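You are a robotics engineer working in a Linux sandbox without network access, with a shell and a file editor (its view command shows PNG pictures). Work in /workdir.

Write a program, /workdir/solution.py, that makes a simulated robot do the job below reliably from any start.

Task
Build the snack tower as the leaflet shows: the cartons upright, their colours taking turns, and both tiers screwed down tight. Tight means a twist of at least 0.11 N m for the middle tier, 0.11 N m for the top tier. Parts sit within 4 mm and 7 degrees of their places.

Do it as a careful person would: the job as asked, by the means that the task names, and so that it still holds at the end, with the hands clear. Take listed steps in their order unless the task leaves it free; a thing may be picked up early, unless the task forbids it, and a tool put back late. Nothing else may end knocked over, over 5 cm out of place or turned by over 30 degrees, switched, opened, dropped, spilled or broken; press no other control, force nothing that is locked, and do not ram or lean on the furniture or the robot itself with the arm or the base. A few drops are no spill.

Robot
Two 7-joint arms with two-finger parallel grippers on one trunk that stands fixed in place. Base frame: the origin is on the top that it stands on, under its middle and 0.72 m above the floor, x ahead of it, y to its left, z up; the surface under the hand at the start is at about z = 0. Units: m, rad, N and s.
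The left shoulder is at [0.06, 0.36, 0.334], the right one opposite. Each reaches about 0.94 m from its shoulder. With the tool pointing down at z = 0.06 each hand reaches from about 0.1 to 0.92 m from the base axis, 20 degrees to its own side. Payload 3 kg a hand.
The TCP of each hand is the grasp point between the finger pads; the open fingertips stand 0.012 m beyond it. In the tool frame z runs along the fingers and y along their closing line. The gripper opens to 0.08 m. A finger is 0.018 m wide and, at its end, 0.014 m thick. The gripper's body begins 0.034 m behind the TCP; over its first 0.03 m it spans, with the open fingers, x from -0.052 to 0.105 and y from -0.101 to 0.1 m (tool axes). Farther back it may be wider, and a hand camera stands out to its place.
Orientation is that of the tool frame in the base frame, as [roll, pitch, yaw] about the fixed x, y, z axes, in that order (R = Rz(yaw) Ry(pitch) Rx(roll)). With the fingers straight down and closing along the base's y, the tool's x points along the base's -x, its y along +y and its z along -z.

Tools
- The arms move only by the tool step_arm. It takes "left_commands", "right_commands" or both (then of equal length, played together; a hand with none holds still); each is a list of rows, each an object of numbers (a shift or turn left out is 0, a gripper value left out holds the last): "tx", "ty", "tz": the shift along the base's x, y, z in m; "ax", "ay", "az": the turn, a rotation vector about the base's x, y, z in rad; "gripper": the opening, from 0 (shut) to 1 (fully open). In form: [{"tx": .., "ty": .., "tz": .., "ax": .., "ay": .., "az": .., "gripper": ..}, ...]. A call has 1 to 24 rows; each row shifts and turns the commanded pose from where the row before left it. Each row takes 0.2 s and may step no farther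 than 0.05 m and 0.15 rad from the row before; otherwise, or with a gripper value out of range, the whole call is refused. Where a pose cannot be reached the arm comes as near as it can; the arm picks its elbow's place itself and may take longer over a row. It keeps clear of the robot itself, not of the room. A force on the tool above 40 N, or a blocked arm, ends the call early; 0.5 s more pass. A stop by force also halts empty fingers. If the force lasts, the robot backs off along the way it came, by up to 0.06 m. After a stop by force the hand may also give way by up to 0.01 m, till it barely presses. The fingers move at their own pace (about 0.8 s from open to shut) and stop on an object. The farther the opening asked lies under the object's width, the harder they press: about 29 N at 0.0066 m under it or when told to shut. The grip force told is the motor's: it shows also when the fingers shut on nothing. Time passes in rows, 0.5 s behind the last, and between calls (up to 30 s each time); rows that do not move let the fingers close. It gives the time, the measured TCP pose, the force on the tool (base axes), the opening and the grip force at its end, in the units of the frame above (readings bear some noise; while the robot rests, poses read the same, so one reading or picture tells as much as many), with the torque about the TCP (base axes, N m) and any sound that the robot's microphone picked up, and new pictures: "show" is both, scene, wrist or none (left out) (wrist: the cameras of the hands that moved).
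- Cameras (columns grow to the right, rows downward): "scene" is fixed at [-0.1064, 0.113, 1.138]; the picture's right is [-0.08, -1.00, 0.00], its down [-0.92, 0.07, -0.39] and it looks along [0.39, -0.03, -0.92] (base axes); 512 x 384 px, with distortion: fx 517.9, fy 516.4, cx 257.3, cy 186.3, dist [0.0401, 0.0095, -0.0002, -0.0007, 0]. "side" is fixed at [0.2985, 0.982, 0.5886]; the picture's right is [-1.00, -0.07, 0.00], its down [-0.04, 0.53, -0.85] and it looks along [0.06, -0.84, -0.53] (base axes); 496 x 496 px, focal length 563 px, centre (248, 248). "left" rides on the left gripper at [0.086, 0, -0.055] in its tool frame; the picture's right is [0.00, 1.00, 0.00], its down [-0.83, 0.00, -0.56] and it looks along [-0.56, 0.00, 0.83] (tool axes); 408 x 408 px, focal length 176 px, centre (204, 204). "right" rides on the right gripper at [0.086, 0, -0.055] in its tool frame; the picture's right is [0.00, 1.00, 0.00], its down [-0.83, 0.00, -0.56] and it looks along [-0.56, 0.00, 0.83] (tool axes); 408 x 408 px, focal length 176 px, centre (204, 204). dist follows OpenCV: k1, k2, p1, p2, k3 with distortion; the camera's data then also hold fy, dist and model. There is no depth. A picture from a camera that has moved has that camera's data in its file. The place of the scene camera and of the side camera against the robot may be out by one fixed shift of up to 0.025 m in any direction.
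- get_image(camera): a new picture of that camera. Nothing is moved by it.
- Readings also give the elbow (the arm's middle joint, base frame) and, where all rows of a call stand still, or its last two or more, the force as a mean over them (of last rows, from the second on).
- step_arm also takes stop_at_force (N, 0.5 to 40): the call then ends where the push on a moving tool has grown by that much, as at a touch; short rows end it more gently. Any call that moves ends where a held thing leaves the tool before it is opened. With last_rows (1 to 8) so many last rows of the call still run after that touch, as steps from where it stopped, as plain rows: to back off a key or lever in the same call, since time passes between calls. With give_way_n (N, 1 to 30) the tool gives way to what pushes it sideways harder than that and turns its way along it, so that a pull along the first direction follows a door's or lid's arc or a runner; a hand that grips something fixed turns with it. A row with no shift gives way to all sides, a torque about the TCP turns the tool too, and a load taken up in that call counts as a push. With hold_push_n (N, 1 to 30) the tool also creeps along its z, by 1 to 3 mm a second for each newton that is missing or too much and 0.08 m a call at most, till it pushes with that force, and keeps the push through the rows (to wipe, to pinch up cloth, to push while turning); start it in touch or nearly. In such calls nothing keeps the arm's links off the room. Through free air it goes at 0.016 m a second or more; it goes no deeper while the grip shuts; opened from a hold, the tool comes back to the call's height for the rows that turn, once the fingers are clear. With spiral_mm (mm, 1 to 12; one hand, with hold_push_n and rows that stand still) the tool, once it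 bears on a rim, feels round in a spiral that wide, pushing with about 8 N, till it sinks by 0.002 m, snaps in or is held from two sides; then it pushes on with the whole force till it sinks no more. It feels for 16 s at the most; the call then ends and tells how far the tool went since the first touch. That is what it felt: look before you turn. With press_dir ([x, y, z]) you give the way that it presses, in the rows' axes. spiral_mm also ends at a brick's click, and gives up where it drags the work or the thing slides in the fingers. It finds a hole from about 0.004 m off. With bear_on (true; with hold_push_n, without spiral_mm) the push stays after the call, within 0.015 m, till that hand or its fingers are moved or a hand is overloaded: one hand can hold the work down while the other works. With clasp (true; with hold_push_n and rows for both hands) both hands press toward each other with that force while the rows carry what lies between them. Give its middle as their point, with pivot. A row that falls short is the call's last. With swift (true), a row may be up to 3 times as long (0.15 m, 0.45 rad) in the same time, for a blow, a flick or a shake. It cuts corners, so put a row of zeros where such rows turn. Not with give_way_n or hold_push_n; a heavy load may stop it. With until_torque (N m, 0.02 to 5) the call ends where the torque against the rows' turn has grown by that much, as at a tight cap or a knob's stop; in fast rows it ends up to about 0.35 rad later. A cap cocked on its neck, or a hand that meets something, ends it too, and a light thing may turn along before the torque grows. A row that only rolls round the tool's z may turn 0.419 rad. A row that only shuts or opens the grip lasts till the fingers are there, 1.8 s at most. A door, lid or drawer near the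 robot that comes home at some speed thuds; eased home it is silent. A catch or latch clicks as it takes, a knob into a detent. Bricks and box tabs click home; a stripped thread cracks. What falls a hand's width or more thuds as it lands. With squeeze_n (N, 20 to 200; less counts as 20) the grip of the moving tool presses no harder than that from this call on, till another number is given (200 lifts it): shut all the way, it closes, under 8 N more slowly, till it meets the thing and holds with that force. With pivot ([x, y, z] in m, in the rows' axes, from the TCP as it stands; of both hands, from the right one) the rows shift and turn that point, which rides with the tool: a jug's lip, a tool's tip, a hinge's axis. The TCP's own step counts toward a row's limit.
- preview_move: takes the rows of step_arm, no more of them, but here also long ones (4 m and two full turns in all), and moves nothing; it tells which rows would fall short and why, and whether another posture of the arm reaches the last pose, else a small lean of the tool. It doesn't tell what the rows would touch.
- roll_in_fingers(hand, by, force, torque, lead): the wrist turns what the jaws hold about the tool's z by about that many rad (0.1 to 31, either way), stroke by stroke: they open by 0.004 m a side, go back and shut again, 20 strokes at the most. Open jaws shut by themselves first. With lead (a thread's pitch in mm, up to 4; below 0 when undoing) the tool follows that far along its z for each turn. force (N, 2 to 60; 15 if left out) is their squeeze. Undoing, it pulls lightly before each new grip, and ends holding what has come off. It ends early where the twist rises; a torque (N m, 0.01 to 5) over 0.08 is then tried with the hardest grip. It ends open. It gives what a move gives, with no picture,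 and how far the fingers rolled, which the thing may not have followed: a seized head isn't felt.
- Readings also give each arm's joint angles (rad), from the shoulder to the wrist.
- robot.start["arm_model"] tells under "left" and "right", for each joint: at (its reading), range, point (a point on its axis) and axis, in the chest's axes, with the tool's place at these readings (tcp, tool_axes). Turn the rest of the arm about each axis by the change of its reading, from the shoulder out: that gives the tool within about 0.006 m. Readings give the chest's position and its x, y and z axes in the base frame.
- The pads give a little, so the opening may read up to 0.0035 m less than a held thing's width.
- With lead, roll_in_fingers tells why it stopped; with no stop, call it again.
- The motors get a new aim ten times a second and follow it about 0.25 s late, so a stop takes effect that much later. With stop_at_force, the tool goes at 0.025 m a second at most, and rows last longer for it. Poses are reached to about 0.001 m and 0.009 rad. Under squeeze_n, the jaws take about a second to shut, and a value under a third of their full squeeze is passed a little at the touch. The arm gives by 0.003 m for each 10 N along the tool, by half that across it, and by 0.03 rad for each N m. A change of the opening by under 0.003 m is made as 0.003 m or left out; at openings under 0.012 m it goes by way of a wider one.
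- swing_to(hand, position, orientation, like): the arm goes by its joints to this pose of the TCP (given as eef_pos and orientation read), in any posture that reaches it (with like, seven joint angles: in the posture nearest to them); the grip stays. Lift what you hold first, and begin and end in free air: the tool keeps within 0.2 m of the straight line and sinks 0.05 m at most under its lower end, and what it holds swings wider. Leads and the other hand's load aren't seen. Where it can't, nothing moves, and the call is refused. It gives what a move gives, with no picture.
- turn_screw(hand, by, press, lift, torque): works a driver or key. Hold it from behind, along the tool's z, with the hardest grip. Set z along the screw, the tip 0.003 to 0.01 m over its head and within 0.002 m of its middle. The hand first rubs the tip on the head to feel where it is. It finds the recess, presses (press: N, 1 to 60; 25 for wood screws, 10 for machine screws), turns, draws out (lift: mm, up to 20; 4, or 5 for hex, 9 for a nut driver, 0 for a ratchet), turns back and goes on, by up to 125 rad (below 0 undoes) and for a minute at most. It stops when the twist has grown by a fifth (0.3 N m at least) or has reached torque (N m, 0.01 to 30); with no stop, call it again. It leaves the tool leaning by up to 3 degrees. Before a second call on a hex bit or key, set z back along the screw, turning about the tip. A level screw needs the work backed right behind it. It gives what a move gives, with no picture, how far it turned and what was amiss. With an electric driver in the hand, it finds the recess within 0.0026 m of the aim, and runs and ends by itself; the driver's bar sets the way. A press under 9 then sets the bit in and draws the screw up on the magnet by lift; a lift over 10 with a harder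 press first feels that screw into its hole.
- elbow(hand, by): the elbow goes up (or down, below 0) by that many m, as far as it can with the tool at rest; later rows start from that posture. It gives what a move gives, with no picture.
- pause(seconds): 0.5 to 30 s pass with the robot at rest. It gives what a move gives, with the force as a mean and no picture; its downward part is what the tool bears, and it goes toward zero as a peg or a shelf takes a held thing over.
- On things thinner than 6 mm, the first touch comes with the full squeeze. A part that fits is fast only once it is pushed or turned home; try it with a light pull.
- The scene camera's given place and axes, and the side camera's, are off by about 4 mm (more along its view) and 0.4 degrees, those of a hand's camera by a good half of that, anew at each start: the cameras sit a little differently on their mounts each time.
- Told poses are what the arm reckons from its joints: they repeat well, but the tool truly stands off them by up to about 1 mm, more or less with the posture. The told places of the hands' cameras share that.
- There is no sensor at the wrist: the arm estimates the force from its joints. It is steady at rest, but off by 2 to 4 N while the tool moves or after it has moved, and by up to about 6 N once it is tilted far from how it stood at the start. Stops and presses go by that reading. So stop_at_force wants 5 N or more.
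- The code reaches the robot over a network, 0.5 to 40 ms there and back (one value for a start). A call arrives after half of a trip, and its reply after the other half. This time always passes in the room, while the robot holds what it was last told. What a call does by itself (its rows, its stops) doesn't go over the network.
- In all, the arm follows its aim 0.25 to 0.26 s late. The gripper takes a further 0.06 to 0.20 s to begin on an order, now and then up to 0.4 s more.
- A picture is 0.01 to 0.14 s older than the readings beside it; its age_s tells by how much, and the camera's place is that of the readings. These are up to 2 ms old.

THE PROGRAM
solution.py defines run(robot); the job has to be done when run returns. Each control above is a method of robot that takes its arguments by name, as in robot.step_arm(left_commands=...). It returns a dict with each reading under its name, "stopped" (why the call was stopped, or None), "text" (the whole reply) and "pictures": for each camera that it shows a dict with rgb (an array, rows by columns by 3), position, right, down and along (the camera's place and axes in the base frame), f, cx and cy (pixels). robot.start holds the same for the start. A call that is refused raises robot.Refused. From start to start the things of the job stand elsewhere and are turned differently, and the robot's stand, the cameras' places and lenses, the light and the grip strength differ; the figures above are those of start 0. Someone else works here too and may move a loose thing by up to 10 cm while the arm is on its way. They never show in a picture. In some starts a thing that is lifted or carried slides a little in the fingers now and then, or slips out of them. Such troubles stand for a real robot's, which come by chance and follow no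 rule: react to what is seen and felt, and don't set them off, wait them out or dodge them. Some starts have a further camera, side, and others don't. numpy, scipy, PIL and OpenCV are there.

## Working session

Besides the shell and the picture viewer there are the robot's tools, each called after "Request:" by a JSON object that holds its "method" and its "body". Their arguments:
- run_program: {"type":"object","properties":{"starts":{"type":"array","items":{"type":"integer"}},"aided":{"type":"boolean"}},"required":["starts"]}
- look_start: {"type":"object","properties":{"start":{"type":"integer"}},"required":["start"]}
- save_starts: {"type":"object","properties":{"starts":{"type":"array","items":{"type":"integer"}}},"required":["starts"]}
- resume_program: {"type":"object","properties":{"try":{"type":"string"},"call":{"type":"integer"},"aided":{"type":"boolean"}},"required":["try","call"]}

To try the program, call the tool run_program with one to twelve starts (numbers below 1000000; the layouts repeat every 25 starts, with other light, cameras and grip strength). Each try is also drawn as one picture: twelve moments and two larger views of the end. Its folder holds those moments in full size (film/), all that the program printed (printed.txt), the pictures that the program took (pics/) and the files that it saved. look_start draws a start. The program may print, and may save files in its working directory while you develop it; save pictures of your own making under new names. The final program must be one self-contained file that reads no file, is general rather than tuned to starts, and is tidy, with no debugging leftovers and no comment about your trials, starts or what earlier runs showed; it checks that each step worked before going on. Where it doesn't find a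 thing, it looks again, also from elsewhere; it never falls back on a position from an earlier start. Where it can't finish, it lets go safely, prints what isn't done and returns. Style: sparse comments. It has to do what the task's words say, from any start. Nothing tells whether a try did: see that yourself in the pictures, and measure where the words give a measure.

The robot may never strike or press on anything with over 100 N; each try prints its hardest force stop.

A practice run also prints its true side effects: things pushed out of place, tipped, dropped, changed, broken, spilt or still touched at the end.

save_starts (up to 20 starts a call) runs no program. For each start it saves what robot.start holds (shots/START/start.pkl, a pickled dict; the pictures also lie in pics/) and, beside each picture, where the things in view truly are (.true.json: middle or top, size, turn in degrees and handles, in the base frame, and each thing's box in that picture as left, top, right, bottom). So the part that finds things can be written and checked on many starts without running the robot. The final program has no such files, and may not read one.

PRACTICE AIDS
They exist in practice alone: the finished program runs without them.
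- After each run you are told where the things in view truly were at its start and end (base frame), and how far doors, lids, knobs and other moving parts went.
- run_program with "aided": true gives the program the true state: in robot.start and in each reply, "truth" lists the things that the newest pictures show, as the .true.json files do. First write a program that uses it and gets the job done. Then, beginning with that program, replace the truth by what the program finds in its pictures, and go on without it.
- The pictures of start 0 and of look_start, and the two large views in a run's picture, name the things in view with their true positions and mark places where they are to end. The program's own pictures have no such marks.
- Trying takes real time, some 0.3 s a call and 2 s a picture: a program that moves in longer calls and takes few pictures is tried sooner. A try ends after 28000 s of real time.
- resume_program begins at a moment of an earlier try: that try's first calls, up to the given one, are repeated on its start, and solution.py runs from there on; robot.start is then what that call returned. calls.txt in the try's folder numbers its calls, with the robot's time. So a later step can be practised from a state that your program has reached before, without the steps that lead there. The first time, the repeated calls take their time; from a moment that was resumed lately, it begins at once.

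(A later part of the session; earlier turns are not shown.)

Request:
{"method": "run_program", "body": {"starts": [604,724,704,715,721,709,706,703,716,711,719,702]}}

```text
start 604: the program ran to its end; ended at 1251 s after 828 calls; force stops 0; side effects: none; picture: runs/043_start604/film.png
truly, at the start (base frame, m): gold tower base middle [0.372, 0.106, 0.062], turned 89.0 degrees; red biscuit carton middle [0.412, 0.52, 0.052], turned 116.0 degrees; teal biscuit carton middle [0.187, 0.42, 0.011], turned 84.0 degrees; red biscuit carton middle [0.5, 0.295, 0.037], turned -88.0 degrees; teal biscuit carton middle [0.308, 0.318, 0.052], turned -179.0 degrees; red biscuit carton middle [0.523, 0.507, 0.011], turned 108.0 degrees; teal biscuit carton middle [0.333, 0.519, 0.052], turned 67.0 degrees; pink sweet carton middle [0.304, 0.446, 0.036], turned -41.0 degrees; yellow sweet carton middle [0.273, 0.228, 0.009], turned 42.0 degrees; pink sweet carton middle [0.243, 0.518, 0.036], turned 9.0 degrees; yellow sweet carton middle [0.325, 0.228, 0.019], turned 105.0 degrees; purple ribbon hoop middle [0.484, -0.364, 0.019], turned 112.0 degrees; orange lollipop middle [0.28, -0.356, 0.015], turned -168.0 degrees; orange lollipop middle [0.342, -0.302, 0.015], turned -54.0 degrees; orange lollipop middle [0.395, -0.199, 0.015], turned 125.0 degrees; middle tier middle [0.255, -0.151, 0.046], turned -102.0 degrees
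truly, at the end (base frame, m): gold tower base middle [0.372, 0.105, 0.062], turned 89.0 degrees; red biscuit carton middle [0.401, 0.053, 0.064], turned -151.0 degrees; teal biscuit carton middle [0.343, 0.16, 0.064], turned -151.0 degrees; red biscuit carton middle [0.404, 0.158, 0.064], turned 149.0 degrees; teal biscuit carton middle [0.34, 0.053, 0.064], turned -31.0 degrees; red biscuit carton middle [0.311, 0.108, 0.064], turned 88.0 degrees; teal biscuit carton middle [0.432, 0.105, 0.064], turned -91.0 degrees; pink sweet carton middle [0.349, 0.147, 0.146], turned 30.0 degrees; yellow sweet carton middle [0.414, 0.129, 0.146], turned -60.0 degrees; pink sweet carton middle [0.396, 0.064, 0.146], turned 30.0 degrees; yellow sweet carton middle [0.33, 0.081, 0.146], turned -61.0 degrees; purple ribbon hoop middle [0.375, 0.111, 0.043], turned 148.0 degrees; orange lollipop middle [0.36, 0.109, 0.232], turned 96.0 degrees; orange lollipop middle [0.377, 0.092, 0.232], turned -152.0 degrees; orange lollipop middle [0.382, 0.114, 0.232], turned -179.0 degrees; middle tier middle [0.372, 0.105, 0.151], turned -105.0 degrees
The snack tower is built.

start 724: the program ran to its end; ended at 1026 s after 686 calls; force stops 0; side effects: none; picture: runs/043_start724/film.png
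truly, at the start (base frame, m): gold tower base middle [0.354, 0.027, 0.062], turned 11.0 degrees; red biscuit carton middle [0.461, 0.446, 0.052], turned 111.0 degrees; teal biscuit carton middle [0.39, 0.418, 0.052], turned -178.0 degrees; red biscuit carton middle [0.435, 0.239, 0.052], turned -90.0 degrees; teal biscuit carton middle [0.348, 0.339, 0.052], turned 84.0 degrees; red biscuit carton middle [0.426, 0.367, 0.052], turned -148.0 degrees; teal biscuit carton middle [0.193, 0.165, 0.011], turned 123.0 degrees; pink sweet carton middle [0.207, 0.347, 0.009], turned -63.0 degrees; yellow sweet carton middle [0.375, 0.263, 0.036], turned 1.0 degrees; pink sweet carton middle [0.286, 0.421, 0.036], turned -42.0 degrees; yellow sweet carton middle [0.299, 0.178, 0.036], turned -144.0 degrees; purple ribbon hoop middle [0.46, -0.454, 0.017], turned -72.0 degrees; orange lollipop middle [0.24, -0.347, 0.015], turned -178.0 degrees; orange lollipop middle [0.297, -0.369, 0.015], turned 13.0 degrees; orange lollipop middle [0.222, -0.404, 0.01], turned -15.0 degrees; middle tier middle [0.251, -0.189, 0.047], turned -175.0 degrees
truly, at the end (base frame, m): gold tower base middle [0.353, 0.028, 0.062], turned 10.0 degrees; red biscuit carton middle [0.363, -0.031, 0.064], turned 10.0 degrees; teal biscuit carton middle [0.41, 0.008, 0.064], turned -110.0 degrees; red biscuit carton middle [0.399, 0.067, 0.064], turned 130.0 degrees; teal biscuit carton middle [0.342, 0.089, 0.064], turned 9.0 degrees; red biscuit carton middle [0.296, 0.05, 0.064], turned 70.0 degrees; teal biscuit carton middle [0.307, -0.01, 0.064], turned -50.0 degrees; pink sweet carton middle [0.316, -0.003, 0.146], turned 131.0 degrees; yellow sweet carton middle [0.322, 0.064, 0.146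], turned -139.0 degrees; pink sweet carton middle [0.389, 0.06, 0.146], turned -48.0 degrees; yellow sweet carton middle [0.386, -0.007, 0.146], turned 40.0 degrees; purple ribbon hoop middle [0.356, 0.024, 0.043], turned 15.0 degrees; orange lollipop middle [0.366, 0.036, 0.232], turned -161.0 degrees; orange lollipop middle [0.341, 0.032, 0.232], turned 45.0 degrees; orange lollipop middle [0.354, 0.013, 0.232], turned -90.0 degrees; middle tier middle [0.353, 0.028, 0.151], turned -4.0 degrees
The snack tower is built.

start 704: the program ran to its end; ended at 1199 s after 786 calls; force stops 0; side effects: none; picture: runs/043_start704/film.png
truly, at the start (base frame, m): gold tower base middle [0.372, 0.105, 0.062], turned 89.0 degrees; red biscuit carton middle [0.412, 0.519, 0.052], turned 116.0 degrees; teal biscuit carton middle [0.187, 0.42, 0.011], turned 84.0 degrees; red biscuit carton middle [0.5, 0.295, 0.037], turned -88.0 degrees; teal biscuit carton middle [0.308, 0.318, 0.052], turned -179.0 degrees; red biscuit carton middle [0.524, 0.507, 0.011], turned 108.0 degrees; teal biscuit carton middle [0.333, 0.519, 0.052], turned 67.0 degrees; pink sweet carton middle [0.305, 0.446, 0.036], turned -41.0 degrees; yellow sweet carton middle [0.273, 0.228, 0.009], turned 42.0 degrees; pink sweet carton middle [0.243, 0.518, 0.036], turned 9.0 degrees; yellow sweet carton middle [0.325, 0.228, 0.019], turned 105.0 degrees; purple ribbon hoop middle [0.484, -0.364, 0.019], turned 112.0 degrees; orange lollipop middle [0.28, -0.356, 0.015], turned -168.0 degrees; orange lollipop middle [0.342, -0.302, 0.015], turned -54.0 degrees; orange lollipop middle [0.395, -0.199, 0.015], turned 125.0 degrees; middle tier middle [0.255, -0.151, 0.046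], turned -102.0 degrees
truly, at the end (base frame, m): gold tower base middle [0.373, 0.105, 0.062], turned 86.0 degrees; red biscuit carton middle [0.434, 0.1, 0.064], turned 86.0 degrees; teal biscuit carton middle [0.407, 0.156, 0.064], turned 146.0 degrees; red biscuit carton middle [0.338, 0.054, 0.064], turned -34.0 degrees; teal biscuit carton middle [0.312, 0.109, 0.064], turned -94.0 degrees; red biscuit carton middle [0.346, 0.159, 0.064], turned 26.0 degrees; teal biscuit carton middle [0.4, 0.049, 0.064], turned 26.0 degrees; pink sweet carton middle [0.331, 0.082, 0.146], turned 118.0 degrees; yellow sweet carton middle [0.35, 0.148, 0.146], turned 27.0 degrees; pink sweet carton middle [0.416, 0.127, 0.146], turned -62.0 degrees; yellow sweet carton middle [0.395, 0.062, 0.146], turned 28.0 degrees; purple ribbon hoop middle [0.382, 0.103, 0.043], turned 85.0 degrees; orange lollipop middle [0.365, 0.092, 0.232], turned -18.0 degrees; orange lollipop middle [0.384, 0.106, 0.232], turned -60.0 degrees; orange lollipop middle [0.364, 0.116, 0.232], turned 177.0 degrees; middle tier middle [0.373, 0.105, 0.151], turned 163.0 degrees
The snack tower is built.

start 715: the program ran to its end; ended at 1355 s after 862 calls; force stops 0; side effects: none; picture: runs/043_start715/film.png
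truly, at the start (base frame, m): gold tower base middle [0.316, 0.092, 0.062], turned -10.0 degrees; red biscuit carton middle [0.422, 0.591, 0.011], turned 140.0 degrees; teal biscuit carton middle [0.25, 0.507, 0.052], turned 84.0 degrees; red biscuit carton middle [0.416, 0.315, 0.052], turned 14.0 degrees; teal biscuit carton middle [0.303, 0.369, 0.052], turned 173.0 degrees; red biscuit carton middle [0.48, 0.331, 0.011], turned -176.0 degrees; teal biscuit carton middle [0.314, 0.273, 0.052], turned -176.0 degrees; pink sweet carton middle [0.365, 0.461, 0.036], turned 57.0 degrees; yellow sweet carton middle [0.234, 0.39, 0.036], turned 157.0 degrees; pink sweet carton middle [0.445, 0.478, 0.036], turned 110.0 degrees; yellow sweet carton middle [0.447, 0.549, 0.033], turned -91.0 degrees; purple ribbon hoop middle [0.392, -0.323, 0.019], turned 105.0 degrees; orange lollipop middle [0.177, -0.362, 0.007], turned -28.0 degrees; orange lollipop middle [0.238, -0.268, 0.015], turned -8.0 degrees; orange lollipop middle [0.421, -0.177, 0.015], turned 16.0 degrees; middle tier middle [0.234, -0.125, 0.047], turned -178.0 degrees
truly, at the end (base frame, m): gold tower base middle [0.316, 0.092, 0.062], turned -11.0 degrees; red biscuit carton middle [0.373, 0.112, 0.064], turned -71.0 degrees; teal biscuit carton middle [0.362, 0.053, 0.064], turned 51.0 degrees; red biscuit carton middle [0.304, 0.032, 0.064], turned -11.0 degrees; teal biscuit carton middle [0.258, 0.072, 0.064], turned 109.0 degrees; red biscuit carton middle [0.27, 0.132, 0.064], turned 49.0 degrees; teal biscuit carton middle [0.327, 0.152, 0.064], turned -11.0 degrees; pink sweet carton middle [0.27, 0.08, 0.146], turned -76.0 degrees; yellow sweet carton middle [0.304, 0.139, 0.146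], turned 14.0 degrees; pink sweet carton middle [0.362, 0.104, 0.146], turned 104.0 degrees; yellow sweet carton middle [0.328, 0.046, 0.146], turned 15.0 degrees; purple ribbon hoop middle [0.312, 0.085, 0.043], turned -11.0 degrees; orange lollipop middle [0.327, 0.088, 0.232], turned 82.0 degrees; orange lollipop middle [0.309, 0.105, 0.232], turned -94.0 degrees; orange lollipop middle [0.304, 0.083, 0.232], turned 121.0 degrees; middle tier middle [0.316, 0.092, 0.151], turned -31.0 degrees
The snack tower is built.

start 721: the program ran to its end; ended at 1221 s after 818 calls; force stops 0; side effects: none; picture: runs/043_start721/film.png
truly, at the start (base frame, m): gold tower base middle [0.307, 0.07, 0.062], turned 88.0 degrees; red biscuit carton middle [0.417, 0.488, 0.052], turned -95.0 degrees; teal biscuit carton middle [0.198, 0.34, 0.017], turned -154.0 degrees; red biscuit carton middle [0.306, 0.564, 0.011], turned 1.0 degrees; teal biscuit carton middle [0.254, 0.377, 0.052], turned -106.0 degrees; red biscuit carton middle [0.145, 0.454, 0.024], turned -1.0 degrees; teal biscuit carton middle [0.326, 0.289, 0.052], turned 8.0 degrees; pink sweet carton middle [0.269, 0.441, 0.036], turned 101.0 degrees; yellow sweet carton middle [0.226, 0.252, 0.036], turned 82.0 degrees; pink sweet carton middle [0.339, 0.431, 0.036], turned -158.0 degrees; yellow sweet carton middle [0.3, 0.22, 0.036], turned 110.0 degrees; purple ribbon hoop middle [0.473, -0.371, 0.019], turned 127.0 degrees; orange lollipop middle [0.316, -0.37, 0.015], turned -173.0 degrees; orange lollipop middle [0.171, -0.398, 0.007], turned -11.0 degrees; orange lollipop middle [0.304, -0.281, 0.017], turned 9.0 degrees; middle tier middle [0.277, -0.186, 0.047],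 turned -174.0 degrees
truly, at the end (base frame, m): gold tower base middle [0.307, 0.07, 0.062], turned 86.0 degrees; red biscuit carton middle [0.368, 0.066, 0.064], turned -95.0 degrees; teal biscuit carton middle [0.247, 0.073, 0.064], turned -93.0 degrees; red biscuit carton middle [0.273, 0.019, 0.064], turned -34.0 degrees; teal biscuit carton middle [0.341, 0.12, 0.064], turned -34.0 degrees; red biscuit carton middle [0.28, 0.125, 0.064], turned -154.0 degrees; teal biscuit carton middle [0.334, 0.016, 0.064], turned 26.0 degrees; pink sweet carton middle [0.309, 0.022, 0.146], turned 2.0 degrees; yellow sweet carton middle [0.355, 0.071, 0.146], turned 92.0 degrees; pink sweet carton middle [0.307, 0.118, 0.146], turned 1.0 degrees; yellow sweet carton middle [0.259, 0.069, 0.146], turned 91.0 degrees; purple ribbon hoop middle [0.303, 0.066, 0.043], turned -30.0 degrees; orange lollipop middle [0.318, 0.062, 0.232], turned -52.0 degrees; orange lollipop middle [0.305, 0.083, 0.232], turned -165.0 degrees; orange lollipop middle [0.295, 0.061, 0.232], turned 49.0 degrees; middle tier middle [0.307, 0.07, 0.151], turned 46.0 degrees
The snack tower is built.

start 709: the program ran to its end; ended at 993 s after 644 calls; force stops 0; side effects: none; picture: runs/043_start709/film.png
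truly, at the start (base frame, m): gold tower base middle [0.358, 0.01, 0.062], turned -90.0 degrees; red biscuit carton middle [0.466, 0.393, 0.052], turned -129.0 degrees; teal biscuit carton middle [0.191, 0.273, 0.011], turned 126.0 degrees; red biscuit carton middle [0.399, 0.12, 0.028], turned -11.0 degrees; teal biscuit carton middle [0.297, 0.338, 0.052], turned 174.0 degrees; red biscuit carton middle [0.211, 0.098, 0.024], turned -115.0 degrees; teal biscuit carton middle [0.502, 0.169, 0.049], turned 172.0 degrees; pink sweet carton middle [0.286, 0.445, 0.036], turned 28.0 degrees; yellow sweet carton middle [0.434, 0.498, 0.009], turned 163.0 degrees; pink sweet carton middle [0.208, 0.236, 0.019], turned -130.0 degrees; yellow sweet carton middle [0.44, 0.227, 0.036], turned 42.0 degrees; purple ribbon hoop middle [0.519, -0.438, 0.019], turned 69.0 degrees; orange lollipop middle [0.302, -0.402, 0.012], turned 159.0 degrees; orange lollipop middle [0.41, -0.299, 0.015], turned 85.0 degrees; orange lollipop middle [0.312, -0.468, 0.01], turned -120.0 degrees; middle tier middle [0.376, -0.184, 0.047], turned 98.0 degrees
truly, at the end (base frame, m): gold tower base middle [0.356, 0.01, 0.062], turned -98.0 degrees; red biscuit carton middle [0.38, -0.045, 0.064], turned -158.0 degrees; teal biscuit carton middle [0.32, -0.038, 0.064], turned -38.0 degrees; red biscuit carton middle [0.394, 0.058, 0.064], turned -40.0 degrees; teal biscuit carton middle [0.416, 0.003, 0.064], turned -98.0 degrees; red biscuit carton middle [0.296, 0.018, 0.064], turned 82.0 degrees; teal biscuit carton middle [0.334, 0.067, 0.064], turned 22.0 degrees; pink sweet carton middle [0.309, 0.018, 0.146], turned -100.0 degrees; yellow sweet carton middle [0.365, 0.058, 0.146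], turned -9.0 degrees; pink sweet carton middle [0.404, 0.003, 0.146], turned 80.0 degrees; yellow sweet carton middle [0.348, -0.037, 0.146], turned -9.0 degrees; purple ribbon hoop middle [0.36, 0.01, 0.043], turned 97.0 degrees; orange lollipop middle [0.346, 0.001, 0.232], turned 68.0 degrees; orange lollipop middle [0.35, 0.025, 0.232], turned -164.0 degrees; orange lollipop middle [0.368, 0.01, 0.232], turned 142.0 degrees; middle tier middle [0.356, 0.01, 0.151], turned 125.0 degrees
The snack tower is built.

start 706: the program ran to its end; ended at 1038 s after 696 calls; force stops 0; side effects: none; picture: runs/043_start706/film.png
truly, at the start (base frame, m): gold tower base middle [0.316, -0.083, 0.062], turned -180.0 degrees; red biscuit carton middle [0.446, 0.149, 0.052], turned -111.0 degrees; teal biscuit carton middle [0.226, 0.401, 0.011], turned -138.0 degrees; red biscuit carton middle [0.31, 0.287, 0.052], turned -149.0 degrees; teal biscuit carton middle [0.179, 0.092, 0.024], turned 5.0 degrees; red biscuit carton middle [0.394, 0.207, 0.052], turned -113.0 degrees; teal biscuit carton middle [0.379, 0.118, 0.052], turned -89.0 degrees; pink sweet carton middle [0.329, 0.202, 0.036], turned 175.0 degrees; yellow sweet carton middle [0.217, 0.231, 0.009], turned 55.0 degrees; pink sweet carton middle [0.379, 0.035, 0.009], turned -127.0 degrees; yellow sweet carton middle [0.213, 0.281, 0.009], turned 83.0 degrees; purple ribbon hoop middle [0.488, -0.56, 0.017], turned -146.0 degrees; orange lollipop middle [0.323, -0.481, 0.015], turned 3.0 degrees; orange lollipop middle [0.172, -0.445, 0.013], turned 169.0 degrees; orange lollipop middle [0.346, -0.624, 0.007], turned 162.0 degrees; middle tier middle [0.243, -0.314, 0.047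], turned 94.0 degrees
truly, at the end (base frame, m): gold tower base middle [0.315, -0.084, 0.062], turned -180.0 degrees; red biscuit carton middle [0.262, -0.054, 0.064], turned -120.0 degrees; teal biscuit carton middle [0.368, -0.114, 0.064], turned -121.0 degrees; red biscuit carton middle [0.315, -0.144, 0.064], turned 0.0 degrees; teal biscuit carton middle [0.262, -0.114, 0.064], turned 122.0 degrees; red biscuit carton middle [0.367, -0.053, 0.064], turned 120.0 degrees; teal biscuit carton middle [0.316, -0.024, 0.064], turned -179.0 degrees; pink sweet carton middle [0.339, -0.042, 0.146], turned -30.0 degrees; yellow sweet carton middle [0.273, -0.061, 0.146], turned -121.0 degrees; pink sweet carton middle [0.292, -0.126, 0.146], turned -28.0 degrees; yellow sweet carton middle [0.357, -0.107, 0.146], turned 60.0 degrees; purple ribbon hoop middle [0.322, -0.078, 0.043], turned 119.0 degrees; orange lollipop middle [0.323, -0.074, 0.232], turned -155.0 degrees; orange lollipop middle [0.303, -0.084, 0.232], turned 145.0 degrees; orange lollipop middle [0.323, -0.096, 0.232], turned 78.0 degrees; middle tier middle [0.315, -0.084, 0.151], turned 15.0 degrees
The snack tower is built.

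start 703: the program ran to its end; ended at 1025 s after 667 calls; force stops 0; side effects: none; picture: runs/043_start703/film.png
truly, at the start (base frame, m): gold tower base middle [0.393, 0.059, 0.062], turned -171.0 degrees; red biscuit carton middle [0.467, 0.496, 0.052], turned -34.0 degrees; teal biscuit carton middle [0.421, 0.233, 0.052], turned 175.0 degrees; red biscuit carton middle [0.271, 0.279, 0.052], turned 119.0 degrees; teal biscuit carton middle [0.225, 0.503, 0.011], turned -137.0 degrees; red biscuit carton middle [0.329, 0.468, 0.052], turned -120.0 degrees; teal biscuit carton middle [0.384, 0.394, 0.052], turned -6.0 degrees; pink sweet carton middle [0.305, 0.339, 0.036], turned 118.0 degrees; yellow sweet carton middle [0.339, 0.296, 0.036], turned 83.0 degrees; pink sweet carton middle [0.253, 0.188, 0.009], turned 3.0 degrees; yellow sweet carton middle [0.382, 0.313, 0.036], turned 75.0 degrees; purple ribbon hoop middle [0.501, -0.373, 0.018], turned 53.0 degrees; orange lollipop middle [0.327, -0.281, 0.015], turned -3.0 degrees; orange lollipop middle [0.268, -0.357, 0.015], turned 8.0 degrees; orange lollipop middle [0.263, -0.276, 0.013], turned 133.0 degrees; middle tier middle [0.267, -0.154, 0.047], turned 174.0 degrees
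truly, at the end (base frame, m): gold tower base middle [0.391, 0.059, 0.062], turned -174.0 degrees; red biscuit carton middle [0.441, 0.096, 0.064], turned -54.0 degrees; teal biscuit carton middle [0.342, 0.023, 0.064], turned 125.0 degrees; red biscuit carton middle [0.335, 0.083, 0.064], turned 67.0 degrees; teal biscuit carton middle [0.384, 0.12, 0.064], turned 6.0 degrees; red biscuit carton middle [0.398, -0.002, 0.064], turned 6.0 degrees; teal biscuit carton middle [0.447, 0.034, 0.064], turned 66.0 degrees; pink sweet carton middle [0.366, 0.099, 0.146], turned -147.0 degrees; yellow sweet carton middle [0.351, 0.032, 0.146], turned -57.0 degrees; pink sweet carton middle [0.417, 0.018, 0.146], turned -147.0 degrees; yellow sweet carton middle [0.431, 0.085, 0.146], turned 123.0 degrees; purple ribbon hoop middle [0.384, 0.063, 0.043], turned -111.0 degrees; orange lollipop middle [0.401, 0.065, 0.232], turned -162.0 degrees; orange lollipop middle [0.377, 0.063, 0.232], turned -55.0 degrees; orange lollipop middle [0.393, 0.044, 0.232], turned -18.0 degrees; middle tier middle [0.391, 0.059, 0.151], turned -102.0 degrees
The snack tower is built.

start 716: the program ran to its end; ended at 1017 s after 685 calls; force stops 0; side effects: none; picture: runs/043_start716/film.png
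truly, at the start (base frame, m): gold tower base middle [0.317, 0.024, 0.062], turned -89.0 degrees; red biscuit carton middle [0.33, 0.355, 0.052], turned 161.0 degrees; teal biscuit carton middle [0.374, 0.23, 0.052], turned -48.0 degrees; red biscuit carton middle [0.464, 0.177, 0.052], turned 32.0 degrees; teal biscuit carton middle [0.389, 0.327, 0.052], turned 110.0 degrees; red biscuit carton middle [0.449, 0.236, 0.052], turned -148.0 degrees; teal biscuit carton middle [0.192, 0.212, 0.011], turned -126.0 degrees; pink sweet carton middle [0.319, 0.448, 0.036], turned -143.0 degrees; yellow sweet carton middle [0.209, 0.279, 0.009], turned 118.0 degrees; pink sweet carton middle [0.262, 0.422, 0.036], turned -135.0 degrees; yellow sweet carton middle [0.512, 0.344, 0.009], turned -117.0 degrees; purple ribbon hoop middle [0.435, -0.466, 0.019], turned -55.0 degrees; orange lollipop middle [0.219, -0.352, 0.012], turned 154.0 degrees; orange lollipop middle [0.242, -0.49, 0.007], turned 113.0 degrees; orange lollipop middle [0.227, -0.395, 0.012], turned 9.0 degrees; middle tier middle [0.27, -0.185, 0.047], turned 98.0 degrees
truly, at the end (base frame, m): gold tower base middle [0.316, 0.026, 0.062], turned -93.0 degrees; red biscuit carton middle [0.255, 0.029, 0.064], turned 87.0 degrees; teal biscuit carton middle [0.283, -0.025, 0.064], turned -33.0 degrees; red biscuit carton middle [0.342, -0.028, 0.064], turned -153.0 degrees; teal biscuit carton middle [0.376, 0.023, 0.064], turned -91.0 degrees; red biscuit carton middle [0.349, 0.077, 0.064], turned 147.0 degrees; teal biscuit carton middle [0.288, 0.08, 0.064], turned 27.0 degrees; pink sweet carton middle [0.339, -0.016, 0.146], turned -151.0 degrees; yellow sweet carton middle [0.273, 0.002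, 0.146], turned -61.0 degrees; pink sweet carton middle [0.293, 0.068, 0.146], turned -151.0 degrees; yellow sweet carton middle [0.358, 0.049, 0.146], turned 119.0 degrees; purple ribbon hoop middle [0.318, 0.029, 0.043], turned 148.0 degrees; orange lollipop middle [0.31, 0.012, 0.232], turned -30.0 degrees; orange lollipop middle [0.311, 0.038, 0.232], turned -166.0 degrees; orange lollipop middle [0.331, 0.026, 0.232], turned -11.0 degrees; middle tier middle [0.316, 0.026, 0.151], turned -106.0 degrees
The snack tower is built.

start 711: the program ran to its end; ended at 1307 s after 864 calls; force stops 0; side effects: none; picture: runs/043_start711/film.png
truly, at the start (base frame, m): gold tower base middle [0.342, -0.006, 0.062], turned -94.0 degrees; red biscuit carton middle [0.433, 0.13, 0.011], turned -37.0 degrees; teal biscuit carton middle [0.353, 0.442, 0.052], turned 110.0 degrees; red biscuit carton middle [0.47, 0.42, 0.052], turned -130.0 degrees; teal biscuit carton middle [0.187, 0.266, 0.011], turned -56.0 degrees; red biscuit carton middle [0.464, 0.353, 0.052], turned 94.0 degrees; teal biscuit carton middle [0.363, 0.243, 0.052], turned -95.0 degrees; pink sweet carton middle [0.213, 0.239, 0.024], turned 74.0 degrees; yellow sweet carton middle [0.303, 0.312, 0.036], turned 19.0 degrees; pink sweet carton middle [0.365, 0.342, 0.036], turned 156.0 degrees; yellow sweet carton middle [0.283, 0.446, 0.036], turned 96.0 degrees; purple ribbon hoop middle [0.475, -0.447, 0.017], turned -38.0 degrees; orange lollipop middle [0.313, -0.452, 0.015], turned 115.0 degrees; orange lollipop middle [0.29, -0.372, 0.015], turned 9.0 degrees; orange lollipop middle [0.225, -0.347, 0.012], turned 19.0 degrees; middle tier middle [0.278, -0.225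, 0.047], turned 1.0 degrees
truly, at the end (base frame, m): gold tower base middle [0.339, -0.006, 0.062], turned -99.0 degrees; red biscuit carton middle [0.362, -0.063, 0.064], turned -159.0 degrees; teal biscuit carton middle [0.3, -0.054, 0.064], turned 141.0 degrees; red biscuit carton middle [0.378, 0.041, 0.064], turned 140.0 degrees; teal biscuit carton middle [0.318, 0.052, 0.064], turned 21.0 degrees; red biscuit carton middle [0.279, 0.004, 0.064], turned -99.0 degrees; teal biscuit carton middle [0.399, -0.016, 0.064], turned -99.0 degrees; pink sweet carton middle [0.377, -0.034, 0.146], turned -128.0 degrees; yellow sweet carton middle [0.369, 0.033, 0.146], turned -38.0 degrees; pink sweet carton middle [0.302, 0.023, 0.146], turned -128.0 degrees; yellow sweet carton middle [0.31, -0.044, 0.146], turned -37.0 degrees; purple ribbon hoop middle [0.34, -0.001, 0.043], turned 145.0 degrees; orange lollipop middle [0.337, 0.009, 0.232], turned -162.0 degrees; orange lollipop middle [0.331, -0.016, 0.232], turned 101.0 degrees; orange lollipop middle [0.354, -0.009, 0.232], turned -146.0 degrees; middle tier middle [0.339, -0.006, 0.151], turned -83.0 degrees
The snack tower is built.

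start 719: the program ran to its end; ended at 855 s after 564 calls; force stops 0; side effects: none; picture: runs/043_start719/film.png
truly, at the start (base frame, m): gold tower base middle [0.267, 0.083, 0.062], turned 95.0 degrees; red biscuit carton middle [0.401, 0.483, 0.052], turned 77.0 degrees; teal biscuit carton middle [0.436, 0.339, 0.052], turned 120.0 degrees; red biscuit carton middle [0.252, 0.397, 0.052], turned -6.0 degrees; teal biscuit carton middle [0.403, 0.42, 0.052], turned 18.0 degrees; red biscuit carton middle [0.477, 0.209, 0.044], turned 174.0 degrees; teal biscuit carton middle [0.354, 0.302, 0.052], turned -122.0 degrees; pink sweet carton middle [0.489, 0.448, 0.009], turned 63.0 degrees; yellow sweet carton middle [0.238, 0.302, 0.036], turned -156.0 degrees; pink sweet carton middle [0.302, 0.409, 0.036], turned -100.0 degrees; yellow sweet carton middle [0.24, 0.508, 0.036], turned -67.0 degrees; purple ribbon hoop middle [0.466, -0.395, 0.019], turned 37.0 degrees; orange lollipop middle [0.218, -0.289, 0.007], turned 3.0 degrees; orange lollipop middle [0.424, -0.161, 0.015], turned 28.0 degrees; orange lollipop middle [0.349, -0.394, 0.015], turned -175.0 degrees; middle tier middle [0.219, -0.144, 0.046], turned -51.0 degrees
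truly, at the end (base frame, m): gold tower base middle [0.267, 0.083, 0.062], turned 92.0 degrees; red biscuit carton middle [0.295, 0.137, 0.064], turned -28.0 degrees; teal biscuit carton middle [0.327, 0.084, 0.064], turned 92.0 degrees; red biscuit carton middle [0.205, 0.082, 0.064], turned -89.0 degrees; teal biscuit carton middle [0.238, 0.029, 0.064], turned -28.0 degrees; red biscuit carton middle [0.299, 0.031, 0.064], turned -148.0 degrees; teal biscuit carton middle [0.235, 0.135, 0.064], turned -149.0 degrees; pink sweet carton middle [0.31, 0.061, 0.146], turned -118.0 degrees; yellow sweet carton middle [0.245, 0.041, 0.146], turned -27.0 degrees; pink sweet carton middle [0.224, 0.104, 0.146], turned -117.0 degrees; yellow sweet carton middle [0.289, 0.126, 0.146], turned -27.0 degrees; purple ribbon hoop middle [0.27, 0.089, 0.043], turned 150.0 degrees; orange lollipop middle [0.272, 0.069, 0.232], turned -129.0 degrees; orange lollipop middle [0.274, 0.093, 0.232], turned -161.0 degrees; orange lollipop middle [0.252, 0.085, 0.232], turned 118.0 degrees; middle tier middle [0.267, 0.083, 0.151], turned -72.0 degrees
The snack tower is built.

start 702: the program ran to its end; ended at 612 s after 362 calls; force stops 0; side effects: none; picture: runs/043_start702/film.png
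truly, at the start (base frame, m): gold tower base middle [0.343, -0.095, 0.062], turned 162.0 degrees; red biscuit carton middle [0.342, 0.076, 0.052], turned -152.0 degrees; teal biscuit carton middle [0.333, 0.31, 0.052], turned 33.0 degrees; red biscuit carton middle [0.507, 0.077, 0.039], turned -98.0 degrees; teal biscuit carton middle [0.49, 0.423, 0.024], turned 74.0 degrees; red biscuit carton middle [0.438, 0.276, 0.052], turned -111.0 degrees; teal biscuit carton middle [0.262, 0.145, 0.052], turned 87.0 degrees; pink sweet carton middle [0.361, 0.151, 0.036], turned 88.0 degrees; yellow sweet carton middle [0.252, 0.25, 0.036], turned -97.0 degrees; pink sweet carton middle [0.305, 0.147, 0.036], turned -56.0 degrees; yellow sweet carton middle [0.207, 0.108, 0.009], turned 60.0 degrees; purple ribbon hoop middle [0.506, -0.518, 0.019], turned -4.0 degrees; orange lollipop middle [0.353, -0.517, 0.015], turned 176.0 degrees; orange lollipop middle [0.155, -0.498, 0.007], turned -20.0 degrees; orange lollipop middle [0.216, -0.489, 0.007], turned -49.0 degrees; middle tier middle [0.315, -0.318, 0.047], turned -3.0 degrees
truly, at the end (base frame, m): gold tower base middle [0.343, -0.095, 0.062], turned 162.0 degrees; red biscuit carton middle [0.363, -0.037, 0.064], turned -18.0 degrees; teal biscuit carton middle [0.324, -0.153, 0.064], turned 162.0 degrees; red biscuit carton middle [0.385, -0.14, 0.064], turned 42.0 degrees; teal biscuit carton middle [0.302, -0.049, 0.064], turned 42.0 degrees; red biscuit carton middle [0.284, -0.108, 0.064], turned 102.0 degrees; teal biscuit carton middle [0.393, -0.084, 0.065], turned -78.0 degrees; pink sweet carton middle [0.36, 0.151, 0.036], turned 88.0 degrees; yellow sweet carton middle [0.252, 0.25, 0.036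], turned -97.0 degrees; pink sweet carton middle [0.304, 0.147, 0.036], turned -56.0 degrees; yellow sweet carton middle [0.207, 0.108, 0.009], turned 60.0 degrees; purple ribbon hoop middle [0.454, -0.511, 0.019], turned -93.0 degrees; orange lollipop middle [0.353, -0.517, 0.015], turned 176.0 degrees; orange lollipop middle [0.155, -0.498, 0.007], turned -20.0 degrees; orange lollipop middle [0.216, -0.489, 0.007], turned -49.0 degrees; middle tier middle [0.315, -0.318, 0.047], turned -3.0 degrees
Not done: 1 x teal carton, 1 x hoop, 1 x middle tier (screwed tight), 2 x pink carton, 2 x yellow carton, 1 x top tier (screwed tight), 3 x lollipop
```

View /workdir/runs/043_start702/film.png

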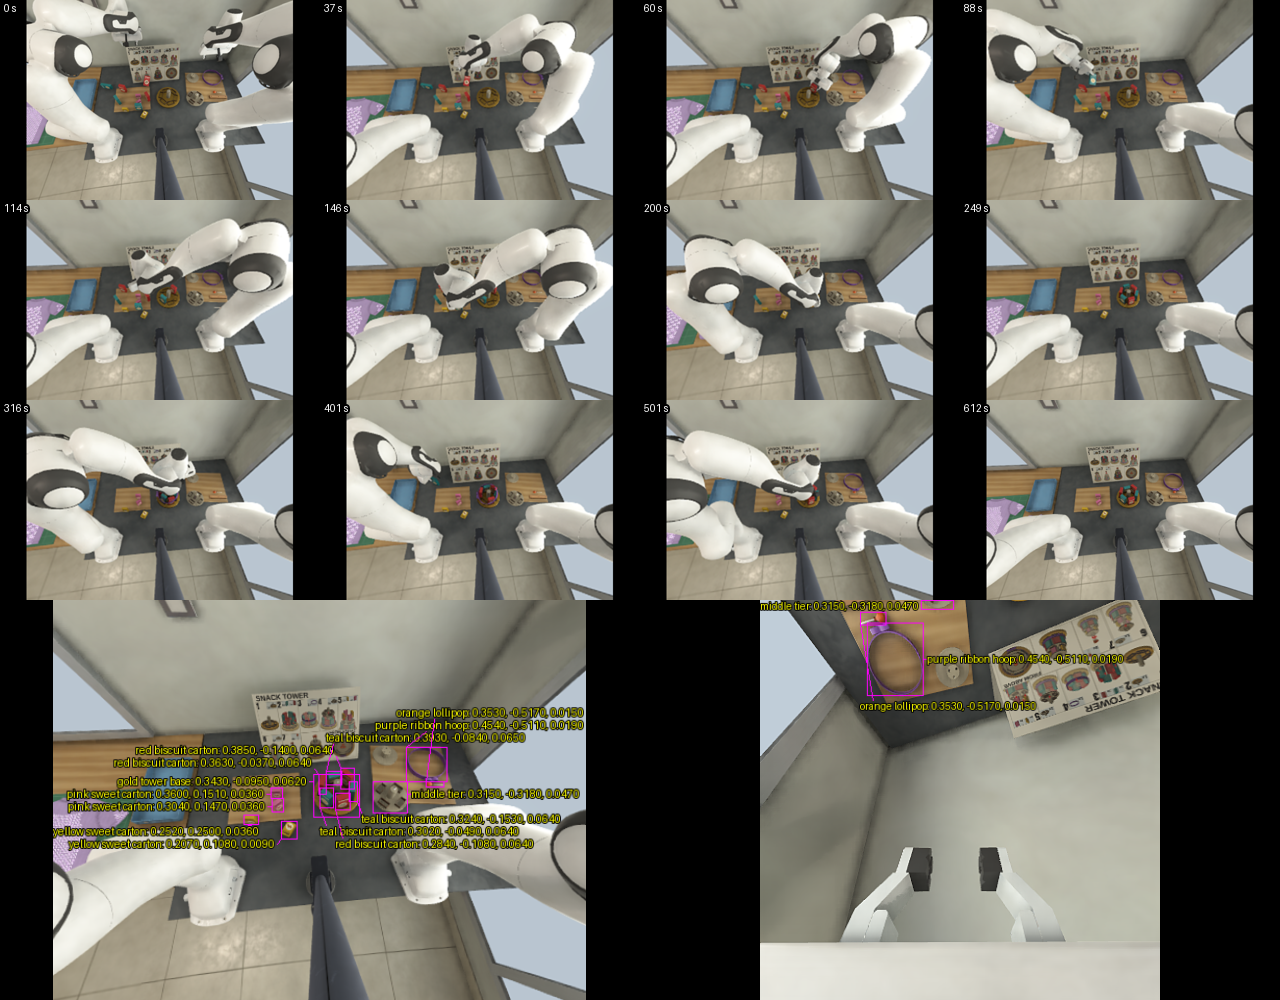

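```bash
cd /workdir && cp solution.py solution_043.py && cp -r src src_043; sed -n 130,362p runs/043_start702/calls.txt | awk '{printf "%s %s %s|", $1,$2,substr($4,1,2)} END{print ""}'; ls runs/043_start702/pics | grep png | tail -90 | sed 's/.png//;s/_left/l/;s/_right/r/' | tr '\n' ' '; cat runs/043_start702/pics/$(ls runs/043_start702/pics | grep json | tail -1) | tr -d ' \n' | cut -c1-600
```

```text
130 205.8 st|131 206.9 st|132 207.9 sw|133 208.0 ge|134 212.1 sw|135 213.0 st|136 213.1 ge|137 217.2 st|138 217.3 ge|139 220.5 st|140 222.0 st|141 223.2 st|142 224.4 sw|143 224.4 ge|144 227.9 sw|145 231.3 sw|146 231.4 ge|147 236.2 st|148 236.2 ge|149 237.8 st|150 240.2 st|151 240.2 ge|152 241.8 st|153 242.9 st|154 244.0 sw|155 244.0 ge|156 246.6 sw|157 248.8 sw|158 252.2 sw|159 253.4 st|160 253.4 ge|161 257.9 st|162 257.9 ge|163 260.7 st|164 261.6 st|165 263.9 st|166 265.1 st|167 266.7 sw|168 266.8 ge|169 269.6 sw|170 272.1 sw|171 274.6 sw|172 276.0 sw|173 276.0 ge|174 281.0 st|175 281.0 ge|176 283.8 st|177 285.7 st|178 286.9 st|179 288.2 st|180 288.2 ge|181 290.8 sw|182 293.3 sw|183 295.7 sw|184 299.2 sw|185 299.2 ge|186 303.4 sw|187 303.5 ge|188 308.6 sw|189 308.6 ge|190 312.0 sw|191 316.2 sw|192 317.7 st|193 317.8 ge|194 323.0 sw|195 323.9 st|196 324.0 ge|197 326.4 sw|198 326.4 ge|199 329.4 sw|200 329.4 ge|201 334.2 sw|202 334.2 ge|203 340.1 sw|204 341.0 st|205 341.0 ge|206 345.5 st|207 345.5 ge|208 348.3 st|209 349.5 st|210 350.6 st|211 351.6 sw|212 351.7 ge|213 356.5 sw|214 356.6 ge|215 363.3 sw|216 363.3 ge|217 370.0 sw|218 370.1 ge|219 373.2 sw|220 373.3 ge|221 375.1 sw|222 375.1 ge|223 379.7 sw|224 379.8 ge|225 383.9 st|226 384.0 ge|227 385.4 st|228 386.7 st|229 386.8 ge|230 387.7 st|231 388.9 st|232 390.0 sw|233 390.0 ge|234 395.7 sw|235 396.6 st|236 396.7 ge|237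 401.1 st|238 401.1 ge|239 403.9 st|240 405.4 st|241 406.6 st|242 407.7 sw|243 407.7 ge|244 412.9 sw|245 412.9 ge|246 417.7 st|247 417.7 ge|248 419.1 st|249 420.4 st|250 420.4 ge|251 421.4 st|252 422.6 st|253 423.7 sw|254 423.7 ge|255 426.3 sw|256 428.5 sw|257 429.4 st|258 429.5 ge|259 432.6 sw|260 433.5 st|261 433.5 ge|262 437.7 st|263 437.8 ge|264 439.0 sw|265 441.8 sw|266 441.8 ge|267 445.0 sw|268 446.0 st|269 446.0 ge|270 450.4 st|271 450.5 ge|272 453.5 st|273 455.1 st|274 457.5 st|275 460.2 st|276 461.5 sw|277 461.5 ge|278 466.3 sw|279 466.4 ge|280 470.8 st|281 470.9 ge|282 472.3 st|283 473.6 st|284 473.6 ge|285 474.7 st|286 475.8 st|287 477.0 sw|288 477.0 ge|289 480.1 sw|290 481.9 sw|291 482.8 st|292 482.9 ge|293 487.0 st|294 487.1 ge|295 490.2 st|296 491.8 st|297 492.9 st|298 494.0 sw|299 494.0 ge|300 500.9 sw|301 500.9 ge|302 505.2 st|303 506.6 sw|304 506.7 ge|305 507.7 st|306 509.8 st|307 509.9 ge|308 510.9 st|309 512.0 st|310 513.1 sw|311 513.2 ge|312 517.1 sw|313 520.9 sw|314 521.8 st|315 521.8 ge|316 526.0 st|317 526.8 st|318 526.8 ge|319 528.9 st|320 530.4 st|321 531.5 st|322 532.6 sw|323 537.9 sw|324 538.0 ge|325 542.3 sw|326 542.4 ge|327 544.3 sw|328 544.3 ge|329 548.5 st|330 548.5 ge|331 550.6 st|332 552.1 st|333 553.2 st|334 554.3 sw|335 557.6 sw|336 557.7 ge|337 562.0 sw|338 562.1 ge|339 566.0 sw|340 569.5 sw|341 569.5 ge|342 574.8 sw|343 577.1 sw|344 577.1 ge|345 581.5 sw|346 581.6 ge|347 584.8 sw|348 584.8 ge|349 588.4 sw|350 588.4 ge|351 592.8 sw|352 592.8 ge|353 596.3 sw|354 596.4 ge|355 599.1 sw|356 599.1 ge|357 603.5 sw|358 603.5 ge|359 608.5 sw|360 608.5 ge|361 612.0 sw|
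112r 114r 120r 122r 126r 129r 133r 138l 140l 146l 149l 152l 155l 159l 163l 165l 171l 174l 177l 180l 184l 190r 192r 199r 204r 207r 212r 218r 220r 222r 227l 230l 232l 234l 237l 240l 242l 247l 250l 252l 254l 256l 258l 261l 263l 266l 270l 273l 276l 281l 283l 285l 288l 293l 297r 300r 302r 305r 309r 311r 317r 319r 322r 325r 329r 333l 335l 340l 343l 346l 349l 353l 357r 360r 367r 369r 371r 373r 380r 382r 385r 388r 390r 392r 395r 397r 399r 401r 403r 405r {"position":[0.3003,-0.1757,0.2864],"right":[-0.0006,1.0,-0.0027],"down":[0.9125,0.0017,0.4091],"along":[0.4091,-0.0022,-0.9124],"f":175.7,"cx":204.0,"cy":204.0,"age_s":0.105}
```

```bash
cd /workdir; cmp solution.py solution_043.py && echo same; ls runs | tail -15; cat runs/043_start702/printed.txt | tail -40; ls runs/043_start702; ls runs/043_start702/pics | wc -l
```

```text
same
m22
m23
m24
m3
m4
m5
m53
m54
m56
m59
m6
m7
m71
m8
m9
Not done: 1 x teal carton, 1 x hoop, 1 x middle tier (screwed tight), 2 x pink carton, 2 x yellow carton, 1 x top tier (screwed tight), 3 x lollipop
calls.txt
film
film.png
pics
printed.txt
solution.py
256
```

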